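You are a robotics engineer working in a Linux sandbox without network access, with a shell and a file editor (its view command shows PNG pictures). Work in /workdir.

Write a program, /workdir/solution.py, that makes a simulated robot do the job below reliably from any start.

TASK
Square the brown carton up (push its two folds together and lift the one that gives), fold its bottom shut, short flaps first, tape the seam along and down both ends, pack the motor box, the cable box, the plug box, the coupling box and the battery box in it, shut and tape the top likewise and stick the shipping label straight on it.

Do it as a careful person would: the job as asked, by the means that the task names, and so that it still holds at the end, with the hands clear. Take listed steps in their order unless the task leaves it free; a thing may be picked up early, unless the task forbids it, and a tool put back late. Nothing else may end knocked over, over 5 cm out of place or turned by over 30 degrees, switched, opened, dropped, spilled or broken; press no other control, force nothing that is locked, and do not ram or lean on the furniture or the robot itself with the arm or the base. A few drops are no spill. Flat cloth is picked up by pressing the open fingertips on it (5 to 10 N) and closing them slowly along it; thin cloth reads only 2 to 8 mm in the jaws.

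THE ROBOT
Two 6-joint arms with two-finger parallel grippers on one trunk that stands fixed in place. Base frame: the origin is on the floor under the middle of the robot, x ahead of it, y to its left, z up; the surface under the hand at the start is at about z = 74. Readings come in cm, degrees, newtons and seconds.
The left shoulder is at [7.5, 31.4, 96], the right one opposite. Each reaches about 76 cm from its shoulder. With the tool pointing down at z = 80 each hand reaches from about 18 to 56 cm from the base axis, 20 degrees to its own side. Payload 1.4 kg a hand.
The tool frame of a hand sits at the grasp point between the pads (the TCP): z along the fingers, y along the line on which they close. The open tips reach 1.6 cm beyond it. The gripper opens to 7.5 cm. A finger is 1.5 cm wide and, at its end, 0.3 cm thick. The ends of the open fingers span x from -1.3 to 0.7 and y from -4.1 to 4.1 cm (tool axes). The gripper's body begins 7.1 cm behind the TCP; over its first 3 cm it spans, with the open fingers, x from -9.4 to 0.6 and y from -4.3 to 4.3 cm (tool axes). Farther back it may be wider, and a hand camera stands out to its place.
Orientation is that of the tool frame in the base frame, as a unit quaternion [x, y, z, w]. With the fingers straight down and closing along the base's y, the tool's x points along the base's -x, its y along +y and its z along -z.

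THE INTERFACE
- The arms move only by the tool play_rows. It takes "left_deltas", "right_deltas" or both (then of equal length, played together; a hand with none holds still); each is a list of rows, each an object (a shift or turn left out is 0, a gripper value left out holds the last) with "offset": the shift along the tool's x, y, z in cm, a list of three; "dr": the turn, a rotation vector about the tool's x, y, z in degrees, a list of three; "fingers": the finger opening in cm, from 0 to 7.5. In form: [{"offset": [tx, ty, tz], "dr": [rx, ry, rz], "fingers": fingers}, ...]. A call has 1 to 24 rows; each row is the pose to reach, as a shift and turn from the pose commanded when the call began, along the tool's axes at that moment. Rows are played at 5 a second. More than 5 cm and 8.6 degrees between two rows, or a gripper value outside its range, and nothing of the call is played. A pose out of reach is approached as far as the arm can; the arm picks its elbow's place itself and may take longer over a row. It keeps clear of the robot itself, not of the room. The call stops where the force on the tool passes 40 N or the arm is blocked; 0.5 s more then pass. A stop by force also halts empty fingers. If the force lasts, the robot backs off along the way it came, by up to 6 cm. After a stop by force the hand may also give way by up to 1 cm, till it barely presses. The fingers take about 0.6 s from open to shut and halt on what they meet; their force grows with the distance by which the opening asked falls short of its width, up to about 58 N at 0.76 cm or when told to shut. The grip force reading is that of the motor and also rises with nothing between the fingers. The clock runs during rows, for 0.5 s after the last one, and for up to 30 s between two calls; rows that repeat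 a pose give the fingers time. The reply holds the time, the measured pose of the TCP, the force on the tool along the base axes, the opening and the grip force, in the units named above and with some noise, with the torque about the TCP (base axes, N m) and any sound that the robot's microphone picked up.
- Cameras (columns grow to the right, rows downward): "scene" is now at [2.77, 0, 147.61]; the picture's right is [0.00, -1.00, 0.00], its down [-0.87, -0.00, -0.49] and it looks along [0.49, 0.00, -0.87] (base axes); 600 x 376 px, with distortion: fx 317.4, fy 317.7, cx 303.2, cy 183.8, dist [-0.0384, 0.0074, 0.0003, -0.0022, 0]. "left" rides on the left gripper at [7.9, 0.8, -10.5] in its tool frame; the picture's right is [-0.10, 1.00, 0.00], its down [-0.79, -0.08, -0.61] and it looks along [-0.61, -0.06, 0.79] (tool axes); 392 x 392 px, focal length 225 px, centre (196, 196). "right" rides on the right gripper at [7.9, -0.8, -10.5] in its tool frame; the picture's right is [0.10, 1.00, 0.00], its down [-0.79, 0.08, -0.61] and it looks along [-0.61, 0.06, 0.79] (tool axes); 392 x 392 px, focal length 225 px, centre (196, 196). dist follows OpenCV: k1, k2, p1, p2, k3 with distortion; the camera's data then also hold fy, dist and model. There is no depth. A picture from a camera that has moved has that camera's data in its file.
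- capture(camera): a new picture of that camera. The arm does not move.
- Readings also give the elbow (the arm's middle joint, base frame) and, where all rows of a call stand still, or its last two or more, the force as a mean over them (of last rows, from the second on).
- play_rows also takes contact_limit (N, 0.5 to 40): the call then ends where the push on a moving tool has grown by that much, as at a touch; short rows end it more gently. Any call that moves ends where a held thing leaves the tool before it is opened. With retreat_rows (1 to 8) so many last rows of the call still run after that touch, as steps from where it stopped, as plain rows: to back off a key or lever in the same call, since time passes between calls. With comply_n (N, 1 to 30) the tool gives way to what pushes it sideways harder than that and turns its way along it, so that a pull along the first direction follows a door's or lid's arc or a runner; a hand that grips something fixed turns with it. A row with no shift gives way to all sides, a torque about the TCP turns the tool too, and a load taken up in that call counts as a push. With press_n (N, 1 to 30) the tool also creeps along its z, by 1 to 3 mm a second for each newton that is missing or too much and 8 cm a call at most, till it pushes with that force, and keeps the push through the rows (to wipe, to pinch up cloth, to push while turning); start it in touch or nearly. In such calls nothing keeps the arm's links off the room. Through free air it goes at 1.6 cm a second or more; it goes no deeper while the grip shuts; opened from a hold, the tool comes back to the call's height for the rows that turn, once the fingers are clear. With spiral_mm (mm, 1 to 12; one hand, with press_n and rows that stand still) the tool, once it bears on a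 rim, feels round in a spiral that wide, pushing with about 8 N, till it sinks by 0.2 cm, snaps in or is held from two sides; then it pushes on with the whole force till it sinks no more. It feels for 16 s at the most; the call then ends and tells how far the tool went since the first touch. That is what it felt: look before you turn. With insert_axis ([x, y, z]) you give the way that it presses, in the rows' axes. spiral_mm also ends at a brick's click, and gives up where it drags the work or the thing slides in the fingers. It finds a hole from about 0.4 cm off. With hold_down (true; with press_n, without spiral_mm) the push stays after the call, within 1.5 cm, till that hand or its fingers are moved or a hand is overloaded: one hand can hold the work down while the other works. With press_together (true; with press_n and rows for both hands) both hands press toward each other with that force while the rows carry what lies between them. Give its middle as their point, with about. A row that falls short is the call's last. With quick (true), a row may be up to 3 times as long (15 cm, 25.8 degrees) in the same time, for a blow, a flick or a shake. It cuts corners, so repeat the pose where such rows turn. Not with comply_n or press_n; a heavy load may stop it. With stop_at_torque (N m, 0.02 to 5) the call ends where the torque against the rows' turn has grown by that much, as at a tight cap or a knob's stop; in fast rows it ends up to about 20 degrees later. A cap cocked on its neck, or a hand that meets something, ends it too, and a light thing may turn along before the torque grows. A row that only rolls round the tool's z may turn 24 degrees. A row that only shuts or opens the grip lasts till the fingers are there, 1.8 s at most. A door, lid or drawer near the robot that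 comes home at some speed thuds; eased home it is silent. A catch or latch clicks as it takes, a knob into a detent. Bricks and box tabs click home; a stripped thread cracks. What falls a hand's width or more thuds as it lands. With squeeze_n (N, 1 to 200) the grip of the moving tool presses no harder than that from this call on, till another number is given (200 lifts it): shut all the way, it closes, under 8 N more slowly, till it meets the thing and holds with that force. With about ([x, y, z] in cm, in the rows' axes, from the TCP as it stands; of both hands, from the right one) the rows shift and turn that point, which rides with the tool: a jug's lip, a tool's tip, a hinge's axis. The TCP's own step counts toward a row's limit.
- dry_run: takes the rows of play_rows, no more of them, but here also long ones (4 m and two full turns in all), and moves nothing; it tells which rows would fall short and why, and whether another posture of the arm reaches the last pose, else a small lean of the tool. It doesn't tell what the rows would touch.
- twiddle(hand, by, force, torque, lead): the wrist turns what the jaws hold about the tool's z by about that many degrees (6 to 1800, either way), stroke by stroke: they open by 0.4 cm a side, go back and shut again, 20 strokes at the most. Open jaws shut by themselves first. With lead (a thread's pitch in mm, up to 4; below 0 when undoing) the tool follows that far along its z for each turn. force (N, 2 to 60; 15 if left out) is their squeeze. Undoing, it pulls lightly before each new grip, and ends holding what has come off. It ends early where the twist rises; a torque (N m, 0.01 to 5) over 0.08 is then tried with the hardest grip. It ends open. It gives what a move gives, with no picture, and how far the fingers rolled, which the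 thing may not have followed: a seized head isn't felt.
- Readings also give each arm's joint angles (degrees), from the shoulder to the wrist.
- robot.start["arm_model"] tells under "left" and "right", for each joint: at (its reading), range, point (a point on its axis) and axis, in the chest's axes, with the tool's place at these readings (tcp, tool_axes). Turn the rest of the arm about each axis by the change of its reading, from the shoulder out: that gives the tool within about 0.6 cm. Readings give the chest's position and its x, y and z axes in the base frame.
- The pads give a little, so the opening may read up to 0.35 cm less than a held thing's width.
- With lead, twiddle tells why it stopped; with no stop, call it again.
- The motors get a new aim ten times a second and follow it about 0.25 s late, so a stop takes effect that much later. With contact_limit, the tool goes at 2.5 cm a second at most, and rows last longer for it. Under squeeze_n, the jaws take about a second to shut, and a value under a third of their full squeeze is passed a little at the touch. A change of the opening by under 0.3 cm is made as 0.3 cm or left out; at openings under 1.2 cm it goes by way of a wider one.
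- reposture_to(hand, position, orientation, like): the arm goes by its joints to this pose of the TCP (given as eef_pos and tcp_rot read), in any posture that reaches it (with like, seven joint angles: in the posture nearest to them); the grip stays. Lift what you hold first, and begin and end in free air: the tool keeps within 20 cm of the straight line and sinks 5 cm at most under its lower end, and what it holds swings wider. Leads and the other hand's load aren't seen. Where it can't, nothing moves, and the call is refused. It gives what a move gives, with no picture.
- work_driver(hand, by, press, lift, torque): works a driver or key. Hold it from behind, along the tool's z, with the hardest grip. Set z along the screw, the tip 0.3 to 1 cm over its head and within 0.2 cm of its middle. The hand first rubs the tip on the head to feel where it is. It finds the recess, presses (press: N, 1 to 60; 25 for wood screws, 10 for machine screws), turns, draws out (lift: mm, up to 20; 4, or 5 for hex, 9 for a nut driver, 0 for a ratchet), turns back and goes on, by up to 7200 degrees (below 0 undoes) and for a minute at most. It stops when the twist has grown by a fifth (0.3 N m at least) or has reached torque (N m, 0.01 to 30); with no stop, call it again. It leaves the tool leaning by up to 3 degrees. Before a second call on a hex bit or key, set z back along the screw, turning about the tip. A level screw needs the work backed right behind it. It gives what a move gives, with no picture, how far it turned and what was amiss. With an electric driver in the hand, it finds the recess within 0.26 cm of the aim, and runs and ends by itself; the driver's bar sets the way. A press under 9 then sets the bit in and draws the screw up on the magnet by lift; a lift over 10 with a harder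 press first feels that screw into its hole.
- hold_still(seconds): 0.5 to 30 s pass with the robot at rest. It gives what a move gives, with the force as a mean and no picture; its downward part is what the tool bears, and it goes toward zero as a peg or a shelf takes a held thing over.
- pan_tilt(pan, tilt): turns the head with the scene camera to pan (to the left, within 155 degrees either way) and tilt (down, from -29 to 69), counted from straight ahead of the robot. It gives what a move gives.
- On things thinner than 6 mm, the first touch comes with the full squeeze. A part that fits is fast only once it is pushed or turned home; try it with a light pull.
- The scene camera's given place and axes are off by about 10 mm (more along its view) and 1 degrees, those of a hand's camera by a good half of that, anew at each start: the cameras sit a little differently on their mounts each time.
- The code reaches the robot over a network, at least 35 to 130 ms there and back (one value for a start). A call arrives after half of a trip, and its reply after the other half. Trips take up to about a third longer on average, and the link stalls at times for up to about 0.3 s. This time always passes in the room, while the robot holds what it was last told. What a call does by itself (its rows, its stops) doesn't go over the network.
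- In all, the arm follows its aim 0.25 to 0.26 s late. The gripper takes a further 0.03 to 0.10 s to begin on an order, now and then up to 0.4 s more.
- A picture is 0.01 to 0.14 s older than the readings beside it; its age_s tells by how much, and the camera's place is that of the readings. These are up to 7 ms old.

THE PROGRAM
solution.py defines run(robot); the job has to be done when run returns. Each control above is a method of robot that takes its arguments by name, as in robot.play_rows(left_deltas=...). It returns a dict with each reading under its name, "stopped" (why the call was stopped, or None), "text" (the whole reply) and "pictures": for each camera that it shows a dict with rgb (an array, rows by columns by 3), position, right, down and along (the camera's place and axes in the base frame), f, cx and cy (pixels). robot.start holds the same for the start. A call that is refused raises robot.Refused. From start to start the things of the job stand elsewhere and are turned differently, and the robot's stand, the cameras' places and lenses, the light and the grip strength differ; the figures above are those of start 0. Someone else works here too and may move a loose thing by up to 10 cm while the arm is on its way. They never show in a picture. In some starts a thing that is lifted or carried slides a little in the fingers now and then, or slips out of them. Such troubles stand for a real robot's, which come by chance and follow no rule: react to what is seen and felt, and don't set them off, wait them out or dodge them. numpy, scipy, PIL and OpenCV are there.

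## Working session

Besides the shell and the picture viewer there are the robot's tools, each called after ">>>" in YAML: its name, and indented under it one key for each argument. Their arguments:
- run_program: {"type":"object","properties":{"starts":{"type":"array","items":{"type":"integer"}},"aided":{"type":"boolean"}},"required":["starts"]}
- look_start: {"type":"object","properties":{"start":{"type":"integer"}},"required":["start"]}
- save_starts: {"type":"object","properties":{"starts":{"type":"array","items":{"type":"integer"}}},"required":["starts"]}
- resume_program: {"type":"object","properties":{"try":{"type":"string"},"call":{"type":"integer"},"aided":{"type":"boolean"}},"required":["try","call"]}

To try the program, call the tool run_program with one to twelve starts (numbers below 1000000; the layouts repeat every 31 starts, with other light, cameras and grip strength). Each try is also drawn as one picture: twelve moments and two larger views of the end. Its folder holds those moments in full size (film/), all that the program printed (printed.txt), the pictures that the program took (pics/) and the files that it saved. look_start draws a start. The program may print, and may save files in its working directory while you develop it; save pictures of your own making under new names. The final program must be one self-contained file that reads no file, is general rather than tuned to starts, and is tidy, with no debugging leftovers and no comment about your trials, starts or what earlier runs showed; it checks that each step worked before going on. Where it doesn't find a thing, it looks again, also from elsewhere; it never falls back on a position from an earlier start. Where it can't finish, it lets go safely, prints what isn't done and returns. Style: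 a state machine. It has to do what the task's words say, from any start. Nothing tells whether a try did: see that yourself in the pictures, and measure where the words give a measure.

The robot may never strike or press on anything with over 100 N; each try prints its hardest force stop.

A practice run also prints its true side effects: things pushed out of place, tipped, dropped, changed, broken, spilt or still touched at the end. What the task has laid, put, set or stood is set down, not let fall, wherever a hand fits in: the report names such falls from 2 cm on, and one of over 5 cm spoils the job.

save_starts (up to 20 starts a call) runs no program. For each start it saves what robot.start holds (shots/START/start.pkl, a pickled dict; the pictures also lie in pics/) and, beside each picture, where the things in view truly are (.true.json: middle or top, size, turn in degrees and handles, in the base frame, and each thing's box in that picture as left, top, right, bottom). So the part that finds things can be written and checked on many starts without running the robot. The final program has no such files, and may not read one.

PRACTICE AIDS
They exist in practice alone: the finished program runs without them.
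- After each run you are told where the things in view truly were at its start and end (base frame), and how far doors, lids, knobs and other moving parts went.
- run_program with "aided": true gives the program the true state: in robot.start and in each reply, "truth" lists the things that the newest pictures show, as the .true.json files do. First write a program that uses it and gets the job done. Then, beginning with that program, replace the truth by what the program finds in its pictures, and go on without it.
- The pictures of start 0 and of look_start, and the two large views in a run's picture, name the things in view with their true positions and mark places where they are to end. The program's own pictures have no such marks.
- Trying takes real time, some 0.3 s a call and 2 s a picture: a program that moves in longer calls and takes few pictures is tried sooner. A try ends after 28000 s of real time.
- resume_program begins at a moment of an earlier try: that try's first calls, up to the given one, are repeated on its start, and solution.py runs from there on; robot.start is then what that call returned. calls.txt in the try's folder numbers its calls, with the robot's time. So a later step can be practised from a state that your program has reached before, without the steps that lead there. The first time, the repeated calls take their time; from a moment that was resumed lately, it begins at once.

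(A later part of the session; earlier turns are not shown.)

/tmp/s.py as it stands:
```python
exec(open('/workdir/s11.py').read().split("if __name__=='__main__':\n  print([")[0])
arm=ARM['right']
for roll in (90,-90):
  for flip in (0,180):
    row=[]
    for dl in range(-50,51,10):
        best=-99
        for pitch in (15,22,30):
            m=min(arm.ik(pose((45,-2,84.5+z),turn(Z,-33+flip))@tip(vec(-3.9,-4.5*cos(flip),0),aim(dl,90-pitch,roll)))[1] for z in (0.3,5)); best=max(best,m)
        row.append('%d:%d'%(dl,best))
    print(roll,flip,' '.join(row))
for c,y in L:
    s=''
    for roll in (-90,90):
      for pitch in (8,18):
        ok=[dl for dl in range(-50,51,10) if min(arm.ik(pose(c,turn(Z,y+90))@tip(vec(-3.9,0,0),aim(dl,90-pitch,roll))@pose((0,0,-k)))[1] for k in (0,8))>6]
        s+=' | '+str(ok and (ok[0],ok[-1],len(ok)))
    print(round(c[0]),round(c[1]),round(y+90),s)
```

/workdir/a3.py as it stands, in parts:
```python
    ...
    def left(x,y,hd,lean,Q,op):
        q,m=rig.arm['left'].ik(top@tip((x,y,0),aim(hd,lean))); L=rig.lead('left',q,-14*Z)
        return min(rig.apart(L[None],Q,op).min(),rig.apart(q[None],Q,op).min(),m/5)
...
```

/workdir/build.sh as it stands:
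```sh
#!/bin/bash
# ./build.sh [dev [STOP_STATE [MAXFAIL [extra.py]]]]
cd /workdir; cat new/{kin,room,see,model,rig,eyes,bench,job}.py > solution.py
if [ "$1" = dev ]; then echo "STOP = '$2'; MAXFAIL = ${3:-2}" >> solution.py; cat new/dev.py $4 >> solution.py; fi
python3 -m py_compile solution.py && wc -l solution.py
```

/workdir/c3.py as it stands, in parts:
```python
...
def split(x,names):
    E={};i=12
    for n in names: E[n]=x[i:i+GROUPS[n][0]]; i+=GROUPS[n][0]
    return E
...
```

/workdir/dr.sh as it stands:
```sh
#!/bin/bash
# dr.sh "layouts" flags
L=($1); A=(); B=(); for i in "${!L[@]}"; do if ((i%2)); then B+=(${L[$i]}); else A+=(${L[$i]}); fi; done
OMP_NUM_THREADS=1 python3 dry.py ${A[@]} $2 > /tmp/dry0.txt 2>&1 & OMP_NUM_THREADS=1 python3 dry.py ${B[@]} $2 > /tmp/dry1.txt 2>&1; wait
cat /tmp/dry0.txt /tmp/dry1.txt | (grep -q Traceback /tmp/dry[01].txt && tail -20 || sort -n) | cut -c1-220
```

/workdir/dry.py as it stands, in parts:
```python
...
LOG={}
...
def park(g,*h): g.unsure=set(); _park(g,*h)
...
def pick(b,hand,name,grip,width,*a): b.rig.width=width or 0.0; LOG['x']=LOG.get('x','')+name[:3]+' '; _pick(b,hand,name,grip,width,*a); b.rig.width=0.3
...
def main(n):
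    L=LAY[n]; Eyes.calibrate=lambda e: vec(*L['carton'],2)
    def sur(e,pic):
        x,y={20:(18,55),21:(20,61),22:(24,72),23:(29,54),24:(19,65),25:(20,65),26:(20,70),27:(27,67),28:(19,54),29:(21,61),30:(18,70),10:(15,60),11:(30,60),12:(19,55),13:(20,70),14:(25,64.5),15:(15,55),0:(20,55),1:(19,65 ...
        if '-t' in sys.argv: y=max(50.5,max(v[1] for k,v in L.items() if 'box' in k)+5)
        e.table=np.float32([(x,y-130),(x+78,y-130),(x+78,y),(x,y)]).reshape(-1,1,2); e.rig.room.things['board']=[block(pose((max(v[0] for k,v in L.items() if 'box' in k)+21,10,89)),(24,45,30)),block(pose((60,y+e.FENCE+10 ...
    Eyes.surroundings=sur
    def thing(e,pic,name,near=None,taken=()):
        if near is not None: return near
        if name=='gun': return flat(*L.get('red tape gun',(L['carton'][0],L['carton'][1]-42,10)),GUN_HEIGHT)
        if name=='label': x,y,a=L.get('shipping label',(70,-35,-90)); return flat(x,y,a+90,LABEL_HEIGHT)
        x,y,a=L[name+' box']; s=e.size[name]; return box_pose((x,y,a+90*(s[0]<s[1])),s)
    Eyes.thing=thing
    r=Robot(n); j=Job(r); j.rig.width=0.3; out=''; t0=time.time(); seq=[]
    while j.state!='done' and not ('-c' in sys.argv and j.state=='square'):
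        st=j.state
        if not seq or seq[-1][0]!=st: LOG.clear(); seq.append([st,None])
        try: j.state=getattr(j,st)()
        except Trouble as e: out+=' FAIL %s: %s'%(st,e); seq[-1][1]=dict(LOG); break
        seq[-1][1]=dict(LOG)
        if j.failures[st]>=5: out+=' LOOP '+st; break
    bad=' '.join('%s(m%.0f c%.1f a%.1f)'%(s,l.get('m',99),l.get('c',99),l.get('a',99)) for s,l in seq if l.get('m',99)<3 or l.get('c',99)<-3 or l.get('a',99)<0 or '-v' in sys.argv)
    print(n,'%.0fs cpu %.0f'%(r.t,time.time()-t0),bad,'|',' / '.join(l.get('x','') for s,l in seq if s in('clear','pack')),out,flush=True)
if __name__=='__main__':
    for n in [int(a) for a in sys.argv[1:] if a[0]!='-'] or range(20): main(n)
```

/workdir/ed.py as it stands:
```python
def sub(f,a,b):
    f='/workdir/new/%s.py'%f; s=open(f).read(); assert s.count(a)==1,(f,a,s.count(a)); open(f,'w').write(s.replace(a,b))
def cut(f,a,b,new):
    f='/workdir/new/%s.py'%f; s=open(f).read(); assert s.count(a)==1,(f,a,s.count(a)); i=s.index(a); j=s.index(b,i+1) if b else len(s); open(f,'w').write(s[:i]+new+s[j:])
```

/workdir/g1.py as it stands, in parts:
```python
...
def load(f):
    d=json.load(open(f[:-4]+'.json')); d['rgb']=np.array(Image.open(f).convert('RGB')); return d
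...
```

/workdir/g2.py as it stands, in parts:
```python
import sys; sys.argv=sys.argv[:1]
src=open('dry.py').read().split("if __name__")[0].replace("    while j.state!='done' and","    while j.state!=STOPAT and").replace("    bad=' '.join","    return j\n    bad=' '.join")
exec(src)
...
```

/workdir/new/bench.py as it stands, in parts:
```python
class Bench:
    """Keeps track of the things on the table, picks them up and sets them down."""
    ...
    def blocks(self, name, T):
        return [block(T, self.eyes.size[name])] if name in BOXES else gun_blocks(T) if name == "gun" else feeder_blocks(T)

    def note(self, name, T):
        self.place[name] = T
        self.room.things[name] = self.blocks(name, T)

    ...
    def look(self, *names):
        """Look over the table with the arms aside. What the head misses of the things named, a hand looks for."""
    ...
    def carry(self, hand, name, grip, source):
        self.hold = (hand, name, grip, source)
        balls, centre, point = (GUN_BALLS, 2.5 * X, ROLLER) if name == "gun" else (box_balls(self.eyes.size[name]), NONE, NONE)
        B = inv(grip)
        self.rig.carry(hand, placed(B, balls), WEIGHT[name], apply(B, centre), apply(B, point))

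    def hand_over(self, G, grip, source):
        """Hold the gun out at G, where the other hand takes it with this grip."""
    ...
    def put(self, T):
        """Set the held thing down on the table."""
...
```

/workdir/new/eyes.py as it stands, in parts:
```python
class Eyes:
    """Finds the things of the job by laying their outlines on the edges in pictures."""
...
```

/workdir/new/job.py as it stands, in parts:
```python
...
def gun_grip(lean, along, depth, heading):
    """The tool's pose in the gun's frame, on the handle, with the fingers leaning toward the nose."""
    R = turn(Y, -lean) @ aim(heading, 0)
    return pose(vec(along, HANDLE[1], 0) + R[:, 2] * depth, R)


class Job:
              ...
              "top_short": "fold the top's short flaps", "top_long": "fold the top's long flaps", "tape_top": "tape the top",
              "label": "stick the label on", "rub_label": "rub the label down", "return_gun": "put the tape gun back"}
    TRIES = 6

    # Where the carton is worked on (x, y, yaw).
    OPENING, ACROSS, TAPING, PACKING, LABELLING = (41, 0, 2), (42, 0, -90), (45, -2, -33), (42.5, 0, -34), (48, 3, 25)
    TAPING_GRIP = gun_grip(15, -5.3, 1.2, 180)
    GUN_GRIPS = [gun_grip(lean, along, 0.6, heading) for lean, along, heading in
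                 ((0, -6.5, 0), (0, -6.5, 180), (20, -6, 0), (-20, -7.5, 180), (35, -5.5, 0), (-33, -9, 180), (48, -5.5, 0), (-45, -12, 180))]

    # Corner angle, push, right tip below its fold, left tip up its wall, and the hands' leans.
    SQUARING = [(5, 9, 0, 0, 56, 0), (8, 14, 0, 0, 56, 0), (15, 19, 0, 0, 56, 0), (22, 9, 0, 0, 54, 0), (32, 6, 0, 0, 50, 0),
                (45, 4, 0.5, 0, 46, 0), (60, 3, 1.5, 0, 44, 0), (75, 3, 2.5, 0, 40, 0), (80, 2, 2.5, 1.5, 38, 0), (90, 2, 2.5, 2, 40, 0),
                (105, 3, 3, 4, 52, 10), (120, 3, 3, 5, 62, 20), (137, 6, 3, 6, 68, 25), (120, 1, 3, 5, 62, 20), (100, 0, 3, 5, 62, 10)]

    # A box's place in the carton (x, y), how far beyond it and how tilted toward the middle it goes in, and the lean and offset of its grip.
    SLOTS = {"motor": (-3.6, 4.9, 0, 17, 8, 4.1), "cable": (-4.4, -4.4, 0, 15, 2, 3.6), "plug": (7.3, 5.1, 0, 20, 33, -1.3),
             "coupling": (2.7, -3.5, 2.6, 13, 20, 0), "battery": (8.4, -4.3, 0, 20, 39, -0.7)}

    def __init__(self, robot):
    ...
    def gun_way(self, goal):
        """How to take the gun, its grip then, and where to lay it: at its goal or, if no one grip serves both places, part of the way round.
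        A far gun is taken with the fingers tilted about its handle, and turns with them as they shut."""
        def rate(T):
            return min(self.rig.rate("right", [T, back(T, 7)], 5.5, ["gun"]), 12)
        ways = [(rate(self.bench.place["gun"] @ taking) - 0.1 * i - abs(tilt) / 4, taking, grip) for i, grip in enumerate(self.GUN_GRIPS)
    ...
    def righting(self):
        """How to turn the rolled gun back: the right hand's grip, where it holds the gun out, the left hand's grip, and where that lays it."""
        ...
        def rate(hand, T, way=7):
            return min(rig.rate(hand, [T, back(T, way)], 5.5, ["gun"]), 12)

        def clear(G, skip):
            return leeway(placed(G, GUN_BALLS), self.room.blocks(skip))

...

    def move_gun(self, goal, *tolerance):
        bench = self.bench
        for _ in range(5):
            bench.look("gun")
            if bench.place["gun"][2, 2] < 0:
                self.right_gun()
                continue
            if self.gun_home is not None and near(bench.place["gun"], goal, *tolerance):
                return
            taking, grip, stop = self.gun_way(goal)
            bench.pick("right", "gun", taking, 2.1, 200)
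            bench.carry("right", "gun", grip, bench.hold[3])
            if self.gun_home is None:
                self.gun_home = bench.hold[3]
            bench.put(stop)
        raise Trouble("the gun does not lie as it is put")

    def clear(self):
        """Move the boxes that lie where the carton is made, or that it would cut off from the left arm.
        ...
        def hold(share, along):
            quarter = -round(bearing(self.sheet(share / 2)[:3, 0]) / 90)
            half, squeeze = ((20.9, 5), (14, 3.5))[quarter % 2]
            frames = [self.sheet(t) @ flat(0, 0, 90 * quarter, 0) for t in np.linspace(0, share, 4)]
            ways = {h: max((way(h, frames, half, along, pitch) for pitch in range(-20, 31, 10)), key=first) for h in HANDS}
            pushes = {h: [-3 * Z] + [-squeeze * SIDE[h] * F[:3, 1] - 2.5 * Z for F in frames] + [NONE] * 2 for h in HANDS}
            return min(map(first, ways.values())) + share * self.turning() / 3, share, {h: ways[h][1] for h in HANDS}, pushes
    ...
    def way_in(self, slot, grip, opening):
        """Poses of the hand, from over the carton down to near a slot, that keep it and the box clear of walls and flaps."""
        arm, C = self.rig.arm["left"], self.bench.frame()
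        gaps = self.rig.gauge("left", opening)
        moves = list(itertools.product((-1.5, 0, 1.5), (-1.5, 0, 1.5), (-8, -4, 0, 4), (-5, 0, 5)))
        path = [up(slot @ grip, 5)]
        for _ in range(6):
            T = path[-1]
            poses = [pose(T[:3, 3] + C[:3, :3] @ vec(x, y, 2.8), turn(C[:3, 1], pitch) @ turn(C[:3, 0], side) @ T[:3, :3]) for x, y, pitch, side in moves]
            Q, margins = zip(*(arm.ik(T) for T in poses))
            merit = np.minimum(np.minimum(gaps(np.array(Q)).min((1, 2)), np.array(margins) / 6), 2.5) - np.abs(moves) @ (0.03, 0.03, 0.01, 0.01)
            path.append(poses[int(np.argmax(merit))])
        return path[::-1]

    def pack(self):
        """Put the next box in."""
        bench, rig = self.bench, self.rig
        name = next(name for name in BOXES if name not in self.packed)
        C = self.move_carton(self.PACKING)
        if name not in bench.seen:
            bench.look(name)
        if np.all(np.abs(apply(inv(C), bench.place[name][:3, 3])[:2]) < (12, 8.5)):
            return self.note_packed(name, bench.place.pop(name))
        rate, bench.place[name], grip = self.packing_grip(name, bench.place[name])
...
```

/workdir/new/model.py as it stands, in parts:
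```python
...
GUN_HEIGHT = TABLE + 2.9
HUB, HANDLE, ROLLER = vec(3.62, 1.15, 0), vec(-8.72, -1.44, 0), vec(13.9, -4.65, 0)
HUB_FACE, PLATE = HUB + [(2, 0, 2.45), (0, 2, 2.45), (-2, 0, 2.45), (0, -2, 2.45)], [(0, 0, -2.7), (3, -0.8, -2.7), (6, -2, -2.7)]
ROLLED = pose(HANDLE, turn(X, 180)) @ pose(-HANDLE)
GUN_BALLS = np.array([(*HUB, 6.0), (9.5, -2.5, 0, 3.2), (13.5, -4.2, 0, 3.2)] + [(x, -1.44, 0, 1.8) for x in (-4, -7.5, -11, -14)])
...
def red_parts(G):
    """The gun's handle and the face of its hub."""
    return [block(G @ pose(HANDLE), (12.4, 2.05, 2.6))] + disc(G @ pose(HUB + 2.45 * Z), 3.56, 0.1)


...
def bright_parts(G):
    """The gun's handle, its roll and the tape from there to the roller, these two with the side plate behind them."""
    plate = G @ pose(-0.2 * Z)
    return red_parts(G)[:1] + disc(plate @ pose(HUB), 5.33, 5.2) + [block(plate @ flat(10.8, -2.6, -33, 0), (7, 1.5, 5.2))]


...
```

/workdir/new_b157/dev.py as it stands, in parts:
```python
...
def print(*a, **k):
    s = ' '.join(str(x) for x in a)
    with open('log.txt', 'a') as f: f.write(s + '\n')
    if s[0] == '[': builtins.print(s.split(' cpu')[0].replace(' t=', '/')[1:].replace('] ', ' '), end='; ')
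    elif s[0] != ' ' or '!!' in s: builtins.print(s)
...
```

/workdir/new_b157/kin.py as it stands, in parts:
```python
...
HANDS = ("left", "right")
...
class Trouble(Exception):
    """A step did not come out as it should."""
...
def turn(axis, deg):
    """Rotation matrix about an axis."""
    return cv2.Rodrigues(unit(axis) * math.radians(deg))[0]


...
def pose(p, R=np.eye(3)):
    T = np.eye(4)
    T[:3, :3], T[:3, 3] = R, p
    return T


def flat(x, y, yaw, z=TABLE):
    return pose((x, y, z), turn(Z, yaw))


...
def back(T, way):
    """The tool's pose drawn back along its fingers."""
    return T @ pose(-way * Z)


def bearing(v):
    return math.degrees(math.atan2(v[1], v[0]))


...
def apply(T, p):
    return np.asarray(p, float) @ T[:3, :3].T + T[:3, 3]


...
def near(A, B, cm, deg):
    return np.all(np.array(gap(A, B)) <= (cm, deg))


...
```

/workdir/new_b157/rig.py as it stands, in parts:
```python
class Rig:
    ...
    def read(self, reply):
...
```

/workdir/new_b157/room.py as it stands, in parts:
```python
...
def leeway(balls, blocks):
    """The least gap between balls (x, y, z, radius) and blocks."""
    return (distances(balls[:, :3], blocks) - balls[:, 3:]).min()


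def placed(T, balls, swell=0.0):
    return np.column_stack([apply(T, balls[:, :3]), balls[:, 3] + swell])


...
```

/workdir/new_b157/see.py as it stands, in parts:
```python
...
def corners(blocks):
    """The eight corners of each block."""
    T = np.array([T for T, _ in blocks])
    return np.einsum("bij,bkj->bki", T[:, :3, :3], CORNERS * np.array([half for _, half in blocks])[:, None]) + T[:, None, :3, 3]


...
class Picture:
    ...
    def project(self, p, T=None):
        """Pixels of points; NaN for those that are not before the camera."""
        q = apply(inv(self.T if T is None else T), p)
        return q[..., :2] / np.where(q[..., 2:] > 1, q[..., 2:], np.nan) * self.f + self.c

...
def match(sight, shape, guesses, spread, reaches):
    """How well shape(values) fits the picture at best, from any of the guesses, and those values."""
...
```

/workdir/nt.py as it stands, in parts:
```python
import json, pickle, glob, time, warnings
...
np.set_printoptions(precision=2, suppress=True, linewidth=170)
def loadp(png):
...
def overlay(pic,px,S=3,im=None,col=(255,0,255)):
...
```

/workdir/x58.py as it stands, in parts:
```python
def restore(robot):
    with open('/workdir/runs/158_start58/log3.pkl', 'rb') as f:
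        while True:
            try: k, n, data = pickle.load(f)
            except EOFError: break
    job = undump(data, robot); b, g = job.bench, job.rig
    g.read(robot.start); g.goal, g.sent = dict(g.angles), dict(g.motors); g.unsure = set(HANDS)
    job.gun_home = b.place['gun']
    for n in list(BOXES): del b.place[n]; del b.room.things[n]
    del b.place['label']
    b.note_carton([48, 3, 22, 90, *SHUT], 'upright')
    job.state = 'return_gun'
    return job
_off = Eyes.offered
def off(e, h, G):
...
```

>>> resume_program:
  try: "157_start58"
  call: 659

```text
start 58: the program ran to its end; ended at 1388 s after 57 calls; force stops 0; side effects: none; picture: runs/159_start58/film.png
truly, at the start (base frame, cm): motor box middle [34.3, 30.7, 76.1], turned 20.0 degrees; brown carton inside top [46.2, 6.3, 82.8], turned -105.0 degrees; cable box middle [53.8, 26.3, 75.8], turned 164.0 degrees; plug box middle [74.5, 16.4, 75.6], turned -166.0 degrees; coupling box middle [59.3, 44.8, 76.0], turned 54.0 degrees; battery box middle [54.4, 35.9, 75.3], turned -144.0 degrees; shipping label middle [77.3, -32.6, 81.5], turned -75.0 degrees; brown carton back bottom flap middle [37.1, -8.8, 75.2], turned to 0.0 degrees (shut 90.0, open 0.0); brown carton back wall middle [46.1, -11.2, 75.2], turned to 178.0 degrees (shut 90.0, open 0.0); brown carton front bottom flap middle [41.4, 7.6, 74.2], turned to 0.0 degrees (shut 90.0, open 0.0); brown carton left bottom flap middle [42.7, 10.9, 74.9], turned to 0.0 degrees (shut 90.0, open 0.0); brown carton left wall middle [51.4, 8.6, 74.9], turned to 2.0 degrees (shut 90.0, open 0.0); brown carton back top flap middle [55.2, -13.6, 75.2], turned to 0.0 degrees (shut 90.0, open 0.0); brown carton front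 top flap middle [59.6, 2.8, 74.2], turned to 0.0 degrees (shut 90.0, open 0.0); brown carton left top flap middle [60.1, 6.3, 74.9], turned to 0.0 degrees (shut 90.0, open 0.0); red tape gun middle [51.0, -35.7, 76.9], turned 6.0 degrees
truly, at the end (base frame, cm): brown carton middle [51.8, -5.3, 79.2], turned -160.0 degrees; shipping label middle [49.8, -0.7, 84.5], turned -71.0 degrees; red tape gun middle [51.0, -35.2, 76.9], turned 5.0 degrees
truly, parts that move: brown carton back bottom flap turns from 90 (shut) to 0 (open) degrees: 0 at the start, 0 to 90.4 on the way, 90 at the end; brown carton back wall turns from 90 (shut) to 0 (open) degrees: 178 at the start, 45 to 178 on the way, 90.2 at the end; brown carton front bottom flap turns from 90 (shut) to 0 (open) degrees: 0 at the start, 0 to 90.4 on the way, 90 at the end; brown carton left bottom flap turns from 90 (shut) to 0 (open) degrees: 0 at the start, -0.5 to 158.5 on the way, 89.7 at the end; brown carton left wall turns from 90 (shut) to 0 (open) degrees: 2 at the start, 2 to 135 on the way, 89.8 at the end; brown carton back top flap turns from 90 (shut) to 0 (open) degrees: 0 at the start, 0 to 90.3 on the way, 89.9 at the end; brown carton front top flap turns from 90 (shut) to 0 (open) degrees: 0 at the start, -0.5 to 90.3 on the way, 90.1 at the end; brown carton left top flap turns from 90 (shut) to 0 (open) degrees: 0 at the start, -6 to 121.5 on the way, 89.8 at the end
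1/1292 return_gun; The carton is packed, taped and labelled.
```

```bash
cd /workdir; cat runs/159_start58/log.txt | cut -c1-200; cat > g3.py <<'E'
import sys; ARGS=sys.argv[1:]; sys.argv=sys.argv[:1]
src=open('dry.py').read().split("if __name__")[0].replace("    while j.state!='done' and","    while j.state!=STOPAT and").replace("    bad=' '.join","    return j\n    bad=' '.join")
exec(src)
rnd=np.random.default_rng(1)
for n,STOPAT in [(int(a.split(':')[0]),a.split(':')[1]) for a in ARGS]:
    j=main(n); b=j.bench; b.rig.park(); out=[]; ok=0
    for k in range(40):
        G=flat(rnd.uniform(32,58),rnd.uniform(-48,-20),rnd.uniform(-180,180),GUN_HEIGHT-0.2)@ROLLED
        if leeway(placed(G,GUN_BALLS),j.room.blocks(('table','gun')))<0: continue
        b.note('gun',G)
        try: j.righting(); ok+=1
        except Trouble as e: out.append((*apply(G,HANDLE)[:2].round().astype(int).tolist(),round(bearing(G[:3,0]))))
    print(n,STOPAT,ok,'fail',out,flush=True)
E
(OMP_NUM_THREADS=1 timeout 150 python3 g3.py 23:tape_top 3:return_gun 11:tape_top > /tmp/g3.txt 2>&1 &); OMP_NUM_THREADS=1 timeout 150 python3 g3.py 20:tape_bottom 14:tape_bottom 26:return_gun; sleep 3; cat /tmp/g3.txt
```

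```text
[1 t=1292] return_gun cpu1
   4s carton [48  3 20 90 88 90 88 90]  q0.96
   4s gun(42 -32 31) q0.67
   8H gun(41 -32 33) q0.83
   12 grip right 2.31 l [23.  50.5 93.6] lag[ 0. -0. -0.] F[ 0. -0. -1.] | r [ 36.  -35.5  76.3] lag[ 0.3 -1.2  1.8] F[-2.  2. 17.]
   19 offered [ 1.  -1.4  2.2] [ 1.   0.8 -1.9] q0.57
   22 grip left 2.18 l [ 32.2  -7.6 108.9] lag[ 0.1 -0.2 -0.3] F[-5.  4. -0.] | r [ 52.2 -17.4 104.2] lag[-0.1  0.   0.9] F[ 4.  1. -4.]
   24 grip right 5.98 l [ 54.7 -16.5 105.2] lag[ 0.4 -0.2  0.5] F[-4.  4. -6.] | r [ 35.3  -7.3 107.7] lag[-0.2 -0.1  0.7] F[3. 1. 0.]
   34 grip left 3.08 l [ 27.8 -25.8  74.7] lag[-0.2 -0.2 -0.5] F[0. 2. 5.] | r [ 23.1 -51.2  93.8] lag[-0.1 -0.3  0.2] F[-2.  4. -3.]
   35 grip left 4.56 l [ 28.4 -25.6  74.8] lag[ 0.4 -0.  -0.4] F[ 1. -1.  6.] | r [ 23.1 -51.2  93.8] lag[-0.1 -0.3  0.2] F[-2.  3. -2.]
   39s carton [48  3 20 90 88 90 88 90]  q0.97
   39s gun(32 -35 -74) q0.96
   41H gun(32 -35 -74) q0.85
   44 grip right 2.18 l [23.9 50.8 93.7] lag[-0.1  0.  -0. ] F[3. 2. 1.] | r [ 28.7 -29.9  74.6] lag[ 0.2 -0.1 -0.1] F[2. 1. 5.]
   53 grip right 3.08 l [23.8 50.7 93.6] lag[-0.2 -0.1 -0.1] F[3. 2. 1.] | r [ 44.3 -37.5  74.2] lag[-0.3 -0.  -0.5] F[-3.  0.  2.]
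   54 grip right 4.58 l [23.7 50.7 93.6] lag[-0.2 -0.1 -0.1] F[3. 2. 0.] | r [ 44.3 -37.5  74.2] lag[-0.3 -0.  -0.5] F[-2.  0.  3.]
   57s carton [48  3 20 90 88 90 87 90]  q0.96
   57s gun(51 -35 6) q0.95
The carton is packed, taped and labelled.
20 tape_bottom 28 fail [(60, -34, 150), (24, -32, -15), (57, -50, 109), (59, -53, 117), (24, -38, -28)]
14 tape_bottom 27 fail [(60, -34, 150), (57, -29, -152), (64, -47, 126), (56, -45, 163)]
26 return_gun 26 fail [(63, -37, -172), (60, -40, -147), (56, -52, 110)]
23 tape_top 30 fail [(60, -34, 150), (24, -32, -15), (57, -50, 109), (59, -53, 117), (24, -38, -28)]
```

View /workdir/runs/159_start58/film.png

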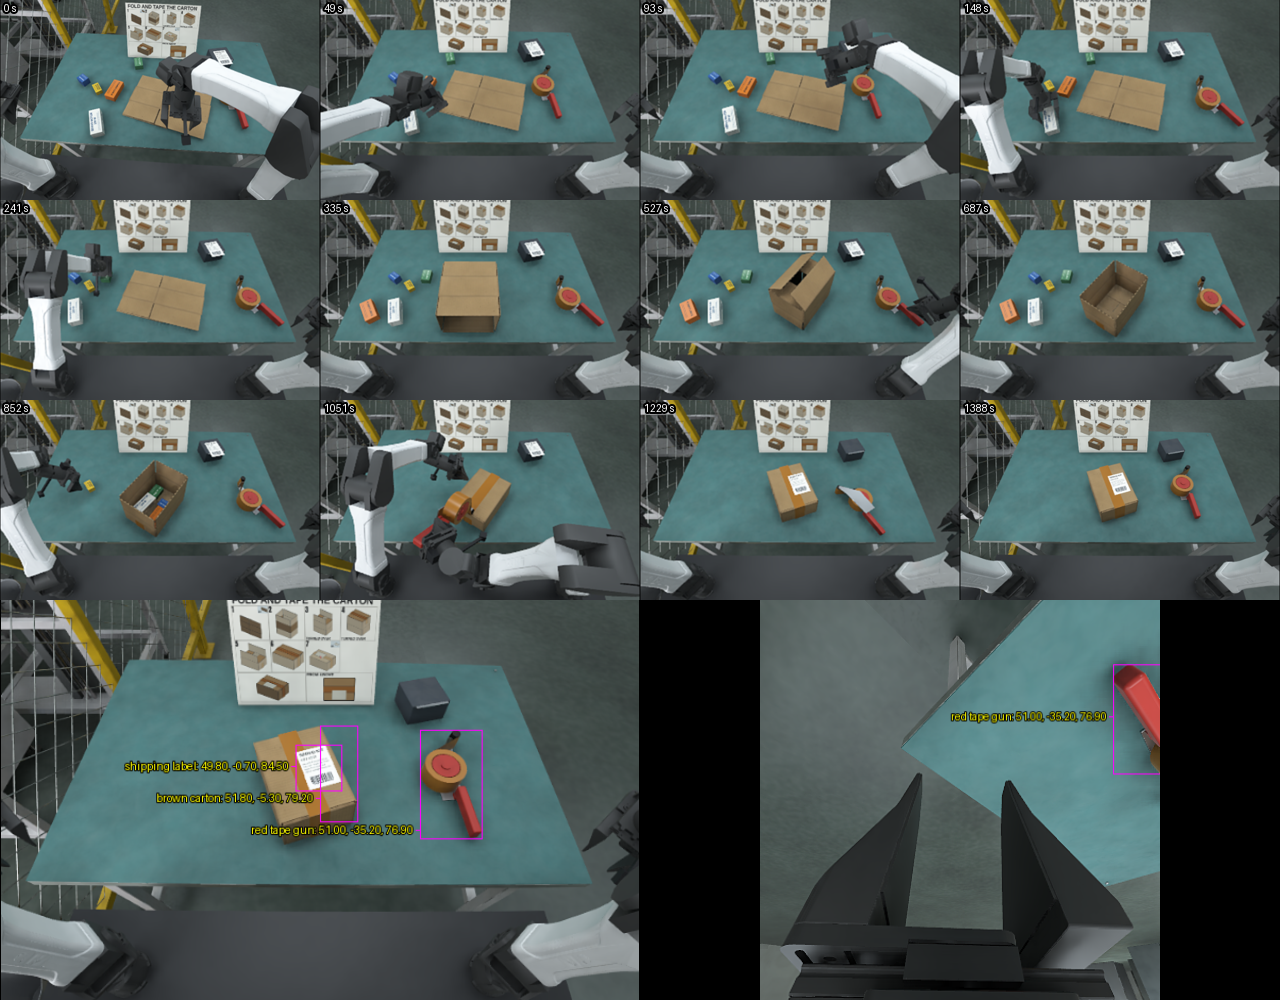

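```bash
cd /workdir && ls runs/159_start58/pics | grep png | tail -8 | tr '\n' ' '; cat > g4.py <<'E'
from nt import *
S=[]
with open('runs/159_start58/sights.pkl','rb') as f:
    while True:
        try: S.append(pickle.load(f))
        except EOFError: break
s=[x for x in S if x[1]=='gun'][1]; G=s[6]['gun']; print(s[0],G[:3,3],bearing(G[:3,0]))
fs=sorted(glob.glob('runs/159_start58/pics/*right.png')); f=fs[-2]; print(f)
pic=loadp(f); pic.T=s[3]
im=overlay(pic,pic.project(corners(bright_parts(G))),2)
for p in pic.project(apply(G,np.array([(-3.2,-1.44,-2.7),(-6,-1.44,-1.3)]+PLATE))): cv2.circle(im,tuple(int(2*v) for v in p),3,(0,255,0),-1)
sc,v=match((pic,'red','table'),lambda v: red_parts(flat(*v,GUN_HEIGHT-0.2)@ROLLED)[:1],[(*(G@ROLLED)[:2,3],bearing(G[:3,0]))],(1.5,1.5,6),(14,9,6,4,3,2))
G2=flat(*v,GUN_HEIGHT-0.2)@ROLLED; print(sc,G2[:3,3],v[2],apply(G2,HANDLE),apply(G,HANDLE))
p2=loadp(sorted(glob.glob('runs/159_start58/pics/*left.png'))[-1])
cv2.imwrite('/tmp/g4.png',np.hstack([im,cv2.resize(p2.rgb[...,::-1],None,fx=2,fy=2)]))
E
python3 g4.py; cat /tmp/g3.txt
```

```text
724_scene.png 728_right.png 739_left.png 759_scene.png 761_right.png 777_scene.png 8 [ 41.25 -32.45  76.7 ] 32.71197593554357
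runs/159_start58/pics/728_right.png
0.9840463334064705 [ 41.24 -32.43  76.7 ] 32.843915787733216 [ 33.13 -35.95  76.7 ] [ 33.13 -35.95  76.7 ]
23 tape_top 30 fail [(60, -34, 150), (24, -32, -15), (57, -50, 109), (59, -53, 117), (24, -38, -28)]
3 return_gun 30 fail [(61, -34, 105), (60, -34, 150), (57, -29, -152), (64, -47, 126), (56, -45, 163), (62, -19, -172)]
11 tape_top 31 fail [(57, -28, -168), (63, -37, -172), (60, -40, -147), (62, -31, -150), (62, -24, -138), (57, -28, -168), (61, -29, 150), (63, -42, 121), (56, -52, 110)]
```

View /tmp/g4.png

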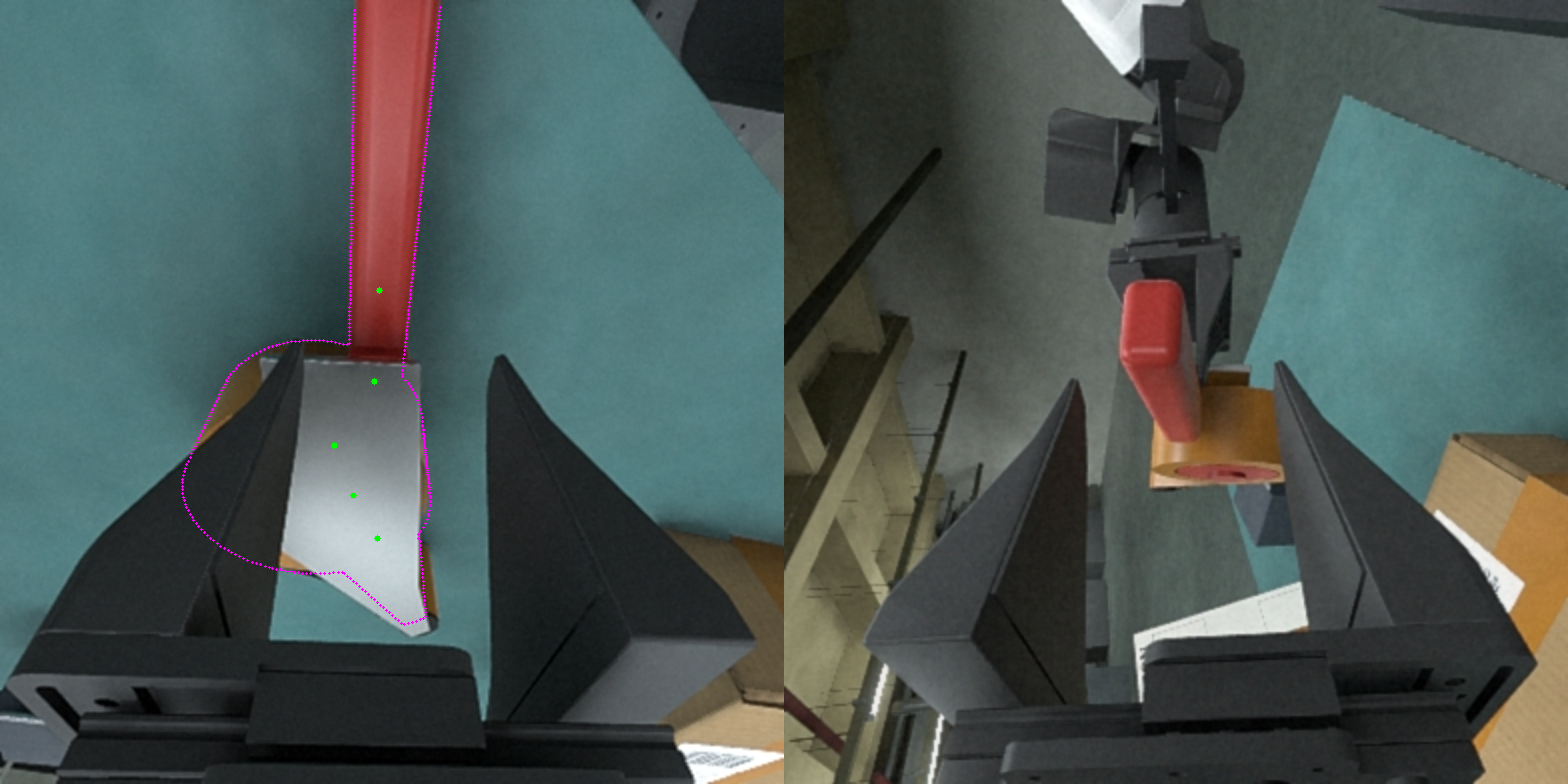

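```bash
cd /workdir && python3 - <<'E'
from ed import *
sub('job','''(48, -5.5, 0), (-45, -12, 180))]
''','''(48, -5.5, 0), (-45, -12, 180))]
    ROLLED_GRIPS = [ROLLED @ gun_grip(lean, along, 0.6, heading) for lean, along, heading in
                    ((20, -7.6, 0), (35, -6.8, 0), (48, -6.5, 0), (0, -6.3, 180), (-20, -7.3, 180), (-33, -8.5, 180), (0, -9.3, 0), (-45, -12, 180))]
''')
cut('job','''        def rate(T):
            return min(self.rig.rate("right", [T, back(T, 7)], 5.5''','    def move_gun','''        now = self.bench.place["gun"]
        grips, side = (self.GUN_GRIPS, np.eye(4)) if now[2, 2] > 0 else (self.ROLLED_GRIPS, ROLLED)
        ways = [(self.rate_gun("right", now @ taking) - 0.1 * i - abs(tilt) / 4, taking, grip) for i, grip in enumerate(grips)
                for tilt in (0, -24, 24) for taking in [pose(HANDLE, turn(X, tilt)) @ pose(-HANDLE) @ grip]]
        stops = [flat(x, y, bearing(goal[:3, 0]) + off, GUN_HEIGHT) @ side for off in (0, -40, 40, -80, 80, -120, 120)
                 for x in (38, 44, 32) for y in (-45, -52, -38)]
        for G in [goal] * int(now[2, 2] > 0) + [G for G in stops if self.gun_room(G) > 1]:
            for merit, taking, grip in sorted(ways, key=first, reverse=True):
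                if merit > -6 and self.rate_gun("right", G @ grip) > 3:
                    return taking, grip, G
        raise Trouble("the gun cannot be got at")

    def rate_gun(self, hand, T, way=7):
        return min(self.rig.rate(hand, [T, back(T, way)], 5.5, ["gun"]), 12)

    def gun_room(self, G):
        return leeway(placed(G, GUN_BALLS), self.room.blocks(("table", "gun")))

    def righting(self):
        """Ways to turn a rolled gun back, each with its merit: the right hand's grip, where it holds the gun out, the left hand's grip,
        and where that lays it down."""
        spots = [flat(x, y, yaw, GUN_HEIGHT) for x in range(28, 57, 4) for y in range(-40, -9, 5) for yaw in range(-105, 1, 15)]
        spots = [G for G in spots if self.gun_room(G) > 1 and min(map(self.eyes.inside_table, apply(G, np.array([HUB, ROLLER])))) > 5]
        stations = [pose((x, y, z), turn(Z, yaw) @ turn(Y, pitch) @ turn(X, roll)) @ pose(-HANDLE) for x in (32, 42) for y in (-20, -8) for z in (108, 118)
                    for yaw in (-25, 0, 25) for pitch in (20, 50, 80) for roll in (-70, -90, -110)]
        stations = [H for H in stations if self.gun_room(H) > 4]

        def laying(G, grip):
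            merit = self.rate_gun("left", G @ grip)
            return merit if merit < 0 else min(merit, max(self.rate_gun("right", G @ again) for again in self.GUN_GRIPS[:4]))

        def meeting(hand, grip):
            return np.array([self.rate_gun(hand, H @ grip, 9) for H in stations])
        rights = [(merit - 0.3 * i, grip, meeting("right", grip)) for i, grip in enumerate(self.ROLLED_GRIPS[:-1])
                  for merit in [self.rate_gun("right", self.bench.place["gun"] @ grip)] if merit > 0]
        lefts = [(merit, G, grip, meeting("left", grip)) for lean in (30, 45, 60) for heading in (0, 180) for grip in [gun_grip(lean, -12.5, 0.5, heading)]
                 for merit, G in [max(((laying(G, grip), G) for G in spots), key=first, default=(0, None))] if merit > 0]
        return [(min(both.max(), laid) + taken / 2, held, stations[both.argmax()], grip, G) for taken, held, right in rights
                for laid, G, grip, left in lefts for both in [np.minimum(right, left)] if both.max(initial=0) > 0]

''')
cut('job','''        for _ in range(5):
            bench.look("gun")''','''        raise Trouble("the gun does not lie as it is put")''','''        for _ in range(6):
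            bench.look("gun")
            if self.gun_home is not None and near(bench.place["gun"], goal, *tolerance):
                return
            ways = self.righting() if bench.place["gun"][2, 2] < 0 else []
            if ways:
                _, grip, station, other_grip, stop = max(ways, key=first)
                bench.pick("right", "gun", grip, 2.1, 200)
                bench.hand_over(station, other_grip, stop)
            else:
                taking, grip, stop = self.gun_way(goal)
                bench.pick("right", "gun", taking, 2.1, 200)
                bench.carry("right", "gun", grip, bench.hold[3])
            if self.gun_home is None:
                self.gun_home = bench.hold[3]
            bench.put(stop)
''')
E
sed -n 138,205p new/job.py; cat > g3.py <<'E'
import sys; ARGS=sys.argv[1:]; sys.argv=sys.argv[:1]
src=open('dry.py').read().split("if __name__")[0].replace("    while j.state!='done' and","    while j.state!=STOPAT and").replace("    bad=' '.join","    return j\n    bad=' '.join")
exec(src)
Eyes.offered=lambda e,h,G: G
_ho=Bench.hand_over
def ho(b,*a): b.rig.width=2.1; LOG['x']+='HO '; _ho(b,*a); b.rig.width=0.3
Bench.hand_over=ho
rnd=np.random.default_rng(1)
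for n,STOPAT in [(int(a.split(':')[0]),a.split(':')[1]) for a in ARGS]:
    j=main(n); b=j.bench; b.rig.park(); out=[]; ok=[]
    for k in range(16):
        G=flat(rnd.uniform(32,58),rnd.uniform(-48,-20),rnd.uniform(-180,180),GUN_HEIGHT-0.2)@ROLLED if k else flat(50.8,-35,109,GUN_HEIGHT-0.2)@ROLLED
        if leeway(placed(G,GUN_BALLS),j.room.blocks(('table','gun')))<0: continue
        b.note('gun',G); LOG.clear()
        try: j.move_gun(j.gun_ready,3,12); ok.append(LOG['x'].replace('gun ','g').replace('HO ','H')+'%.0f'%LOG['m'])
        except Trouble as e:
            out.append((*apply(G,HANDLE)[:2].round().astype(int).tolist(),round(bearing(G[:3,0])),str(e)[:30],LOG.get('x'))); b.hold=None; [b.rig.carry(h) for h in HANDS]
    print(n,STOPAT,ok,'fail',out,flush=True)
E
(OMP_NUM_THREADS=1 timeout 100 python3 g3.py 23:tape_top 3:return_gun > /tmp/g3.txt 2>&1 &); OMP_NUM_THREADS=1 timeout 100 python3 g3.py 20:tape_bottom 14:tape_bottom; sleep 5; cat /tmp/g3.txt
```

```text
    def gun_way(self, goal):
        """How to take the gun, its grip then, and where to lay it: at its goal or, if no one grip serves both places, part of the way round.

        A far gun is taken with the fingers tilted about its handle, and turns with them as they shut."""
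        now = self.bench.place["gun"]
        grips, side = (self.GUN_GRIPS, np.eye(4)) if now[2, 2] > 0 else (self.ROLLED_GRIPS, ROLLED)
        ways = [(self.rate_gun("right", now @ taking) - 0.1 * i - abs(tilt) / 4, taking, grip) for i, grip in enumerate(grips)
                for tilt in (0, -24, 24) for taking in [pose(HANDLE, turn(X, tilt)) @ pose(-HANDLE) @ grip]]
        stops = [flat(x, y, bearing(goal[:3, 0]) + off, GUN_HEIGHT) @ side for off in (0, -40, 40, -80, 80, -120, 120)
                 for x in (38, 44, 32) for y in (-45, -52, -38)]
        for G in [goal] * int(now[2, 2] > 0) + [G for G in stops if self.gun_room(G) > 1]:
            for merit, taking, grip in sorted(ways, key=first, reverse=True):
                if merit > -6 and self.rate_gun("right", G @ grip) > 3:
                    return taking, grip, G
        raise Trouble("the gun cannot be got at")

    def rate_gun(self, hand, T, way=7):
        return min(self.rig.rate(hand, [T, back(T, way)], 5.5, ["gun"]), 12)

    def gun_room(self, G):
        return leeway(placed(G, GUN_BALLS), self.room.blocks(("table", "gun")))

    def righting(self):
        """Ways to turn a rolled gun back, each with its merit: the right hand's grip, where it holds the gun out, the left hand's grip,
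        and where that lays it down."""
        spots = [flat(x, y, yaw, GUN_HEIGHT) for x in range(28, 57, 4) for y in range(-40, -9, 5) for yaw in range(-105, 1, 15)]
        spots = [G for G in spots if self.gun_room(G) > 1 and min(map(self.eyes.inside_table, apply(G, np.array([HUB, ROLLER])))) > 5]
        stations = [pose((x, y, z), turn(Z, yaw) @ turn(Y, pitch) @ turn(X, roll)) @ pose(-HANDLE) for x in (32, 42) for y in (-20, -8) for z in (108, 118)
                    for yaw in (-25, 0, 25) for pitch in (20, 50, 80) for roll in (-70, -90, -110)]
        stations = [H for H in stations if self.gun_room(H) > 4]

        def laying(G, grip):
            merit = self.rate_gun("left", G @ grip)
            return merit if merit < 0 else min(merit, max(self.rate_gun("right", G @ again) for again in self.GUN_GRIPS[:4]))

        def meeting(hand, grip):
            return np.array([self.rate_gun(hand, H @ grip, 9) for H in stations])
        rights = [(merit - 0.3 * i, grip, meeting("right", grip)) for i, grip in enumerate(self.ROLLED_GRIPS[:-1])
                  for merit in [self.rate_gun("right", self.bench.place["gun"] @ grip)] if merit > 0]
        lefts = [(merit, G, grip, meeting("left", grip)) for lean in (30, 45, 60) for heading in (0, 180) for grip in [gun_grip(lean, -12.5, 0.5, heading)]
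                 for merit, G in [max(((laying(G, grip), G) for G in spots), key=first, default=(0, None))] if merit > 0]
        return [(min(both.max(), laid) + taken / 2, held, stations[both.argmax()], grip, G) for taken, held, right in rights
                for laid, G, grip, left in lefts for both in [np.minimum(right, left)] if both.max(initial=0) > 0]

    def move_gun(self, goal, *tolerance):
        bench = self.bench
        for _ in range(6):
            bench.look("gun")
            if self.gun_home is not None and near(bench.place["gun"], goal, *tolerance):
                return
            ways = self.righting() if bench.place["gun"][2, 2] < 0 else []
            if ways:
                _, grip, station, other_grip, stop = max(ways, key=first)
                bench.pick("right", "gun", grip, 2.1, 200)
                bench.hand_over(station, other_grip, stop)
            else:
                taking, grip, stop = self.gun_way(goal)
                bench.pick("right", "gun", taking, 2.1, 200)
                bench.carry("right", "gun", grip, bench.hold[3])
            if self.gun_home is None:
                self.gun_home = bench.hold[3]
            bench.put(stop)
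        raise Trouble("the gun does not lie as it is put")

    def clear(self):
        """Move the boxes that lie where the carton is made, or that it would cut off from the left arm.

        One that is wedged behind the flat carton waits till that has been slid away."""
20 tape_bottom ['gHg5', 'gHg12', 'gHg8', 'gHg12', 'gHg22', 'gHg22', 'gHg12', 'gHg22', 'gHg12', 'ggHg4', 'gHg22', 'gHg3'] fail [(25, -30, 14, 'the gun cannot be got at', None), (24, -32, -15, 'the gun cannot be got at', None)]
14 tape_bottom ['gHg5', 'gHg22', 'ggHg4', 'gHg22', 'gHg12', 'gHg22', 'gHg12', 'gHg22', 'gHg12', 'ggHg4', 'ggHg4', 'gHg12'] fail []
23 tape_top ['gHg5', 'gHg12', 'gHg12', 'gHg12', 'gHg11', 'gHg11', 'gHg12', 'gHg11', 'gHg12', 'ggHg4', 'gHg11', 'gHg3'] fail [(25, -30, 14, 'the gun cannot be got at', None), (24, -32, -15, 'the gun cannot be got at', None)]
```

```bash
cd /workdir && ./build.sh && timeout 200 ./dr.sh "1 2 5 6 7 8 9 10 11 12"; python3 -m pyflakes solution.py 2>&1 | head; awk 'length>160' solution.py | wc -l
```

```text
2219 solution.py
1 875s cpu 26  | bat cab  /  / mot cab plu plu cou bat  
2 887s cpu 27  | cab bat cou plu  / mot cab plu cou bat  
5 883s cpu 26  | plu cou bat  /  / mot cab plu cou bat  
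6 903s cpu 25  | mot cou bat plu  /  / mot cab plu cou bat  
7 910s cpu 29  | bat hook-plu(14) hook-cou(6) cou  /  / mot cab plu plu cou bat  
8 891s cpu 28  | bat hook-cab(10) hook-plu(4) plu  /  / mot cab plu cou bat  
9 929s cpu 28  | mot cou plu cab bat  /  / mot cab plu cou bat  
10 884s cpu 26  | cab cou bat  /  / mot cab plu cou bat  
11 940s cpu 27  | mot plu bat hook-cab(14) cab  /  / mot mot cab plu cou bat  
12 924s cpu 27  | mot bat plu  /  / mot cab cab plu cou cou bat  
python3.13: No module named pyflakes
0
```

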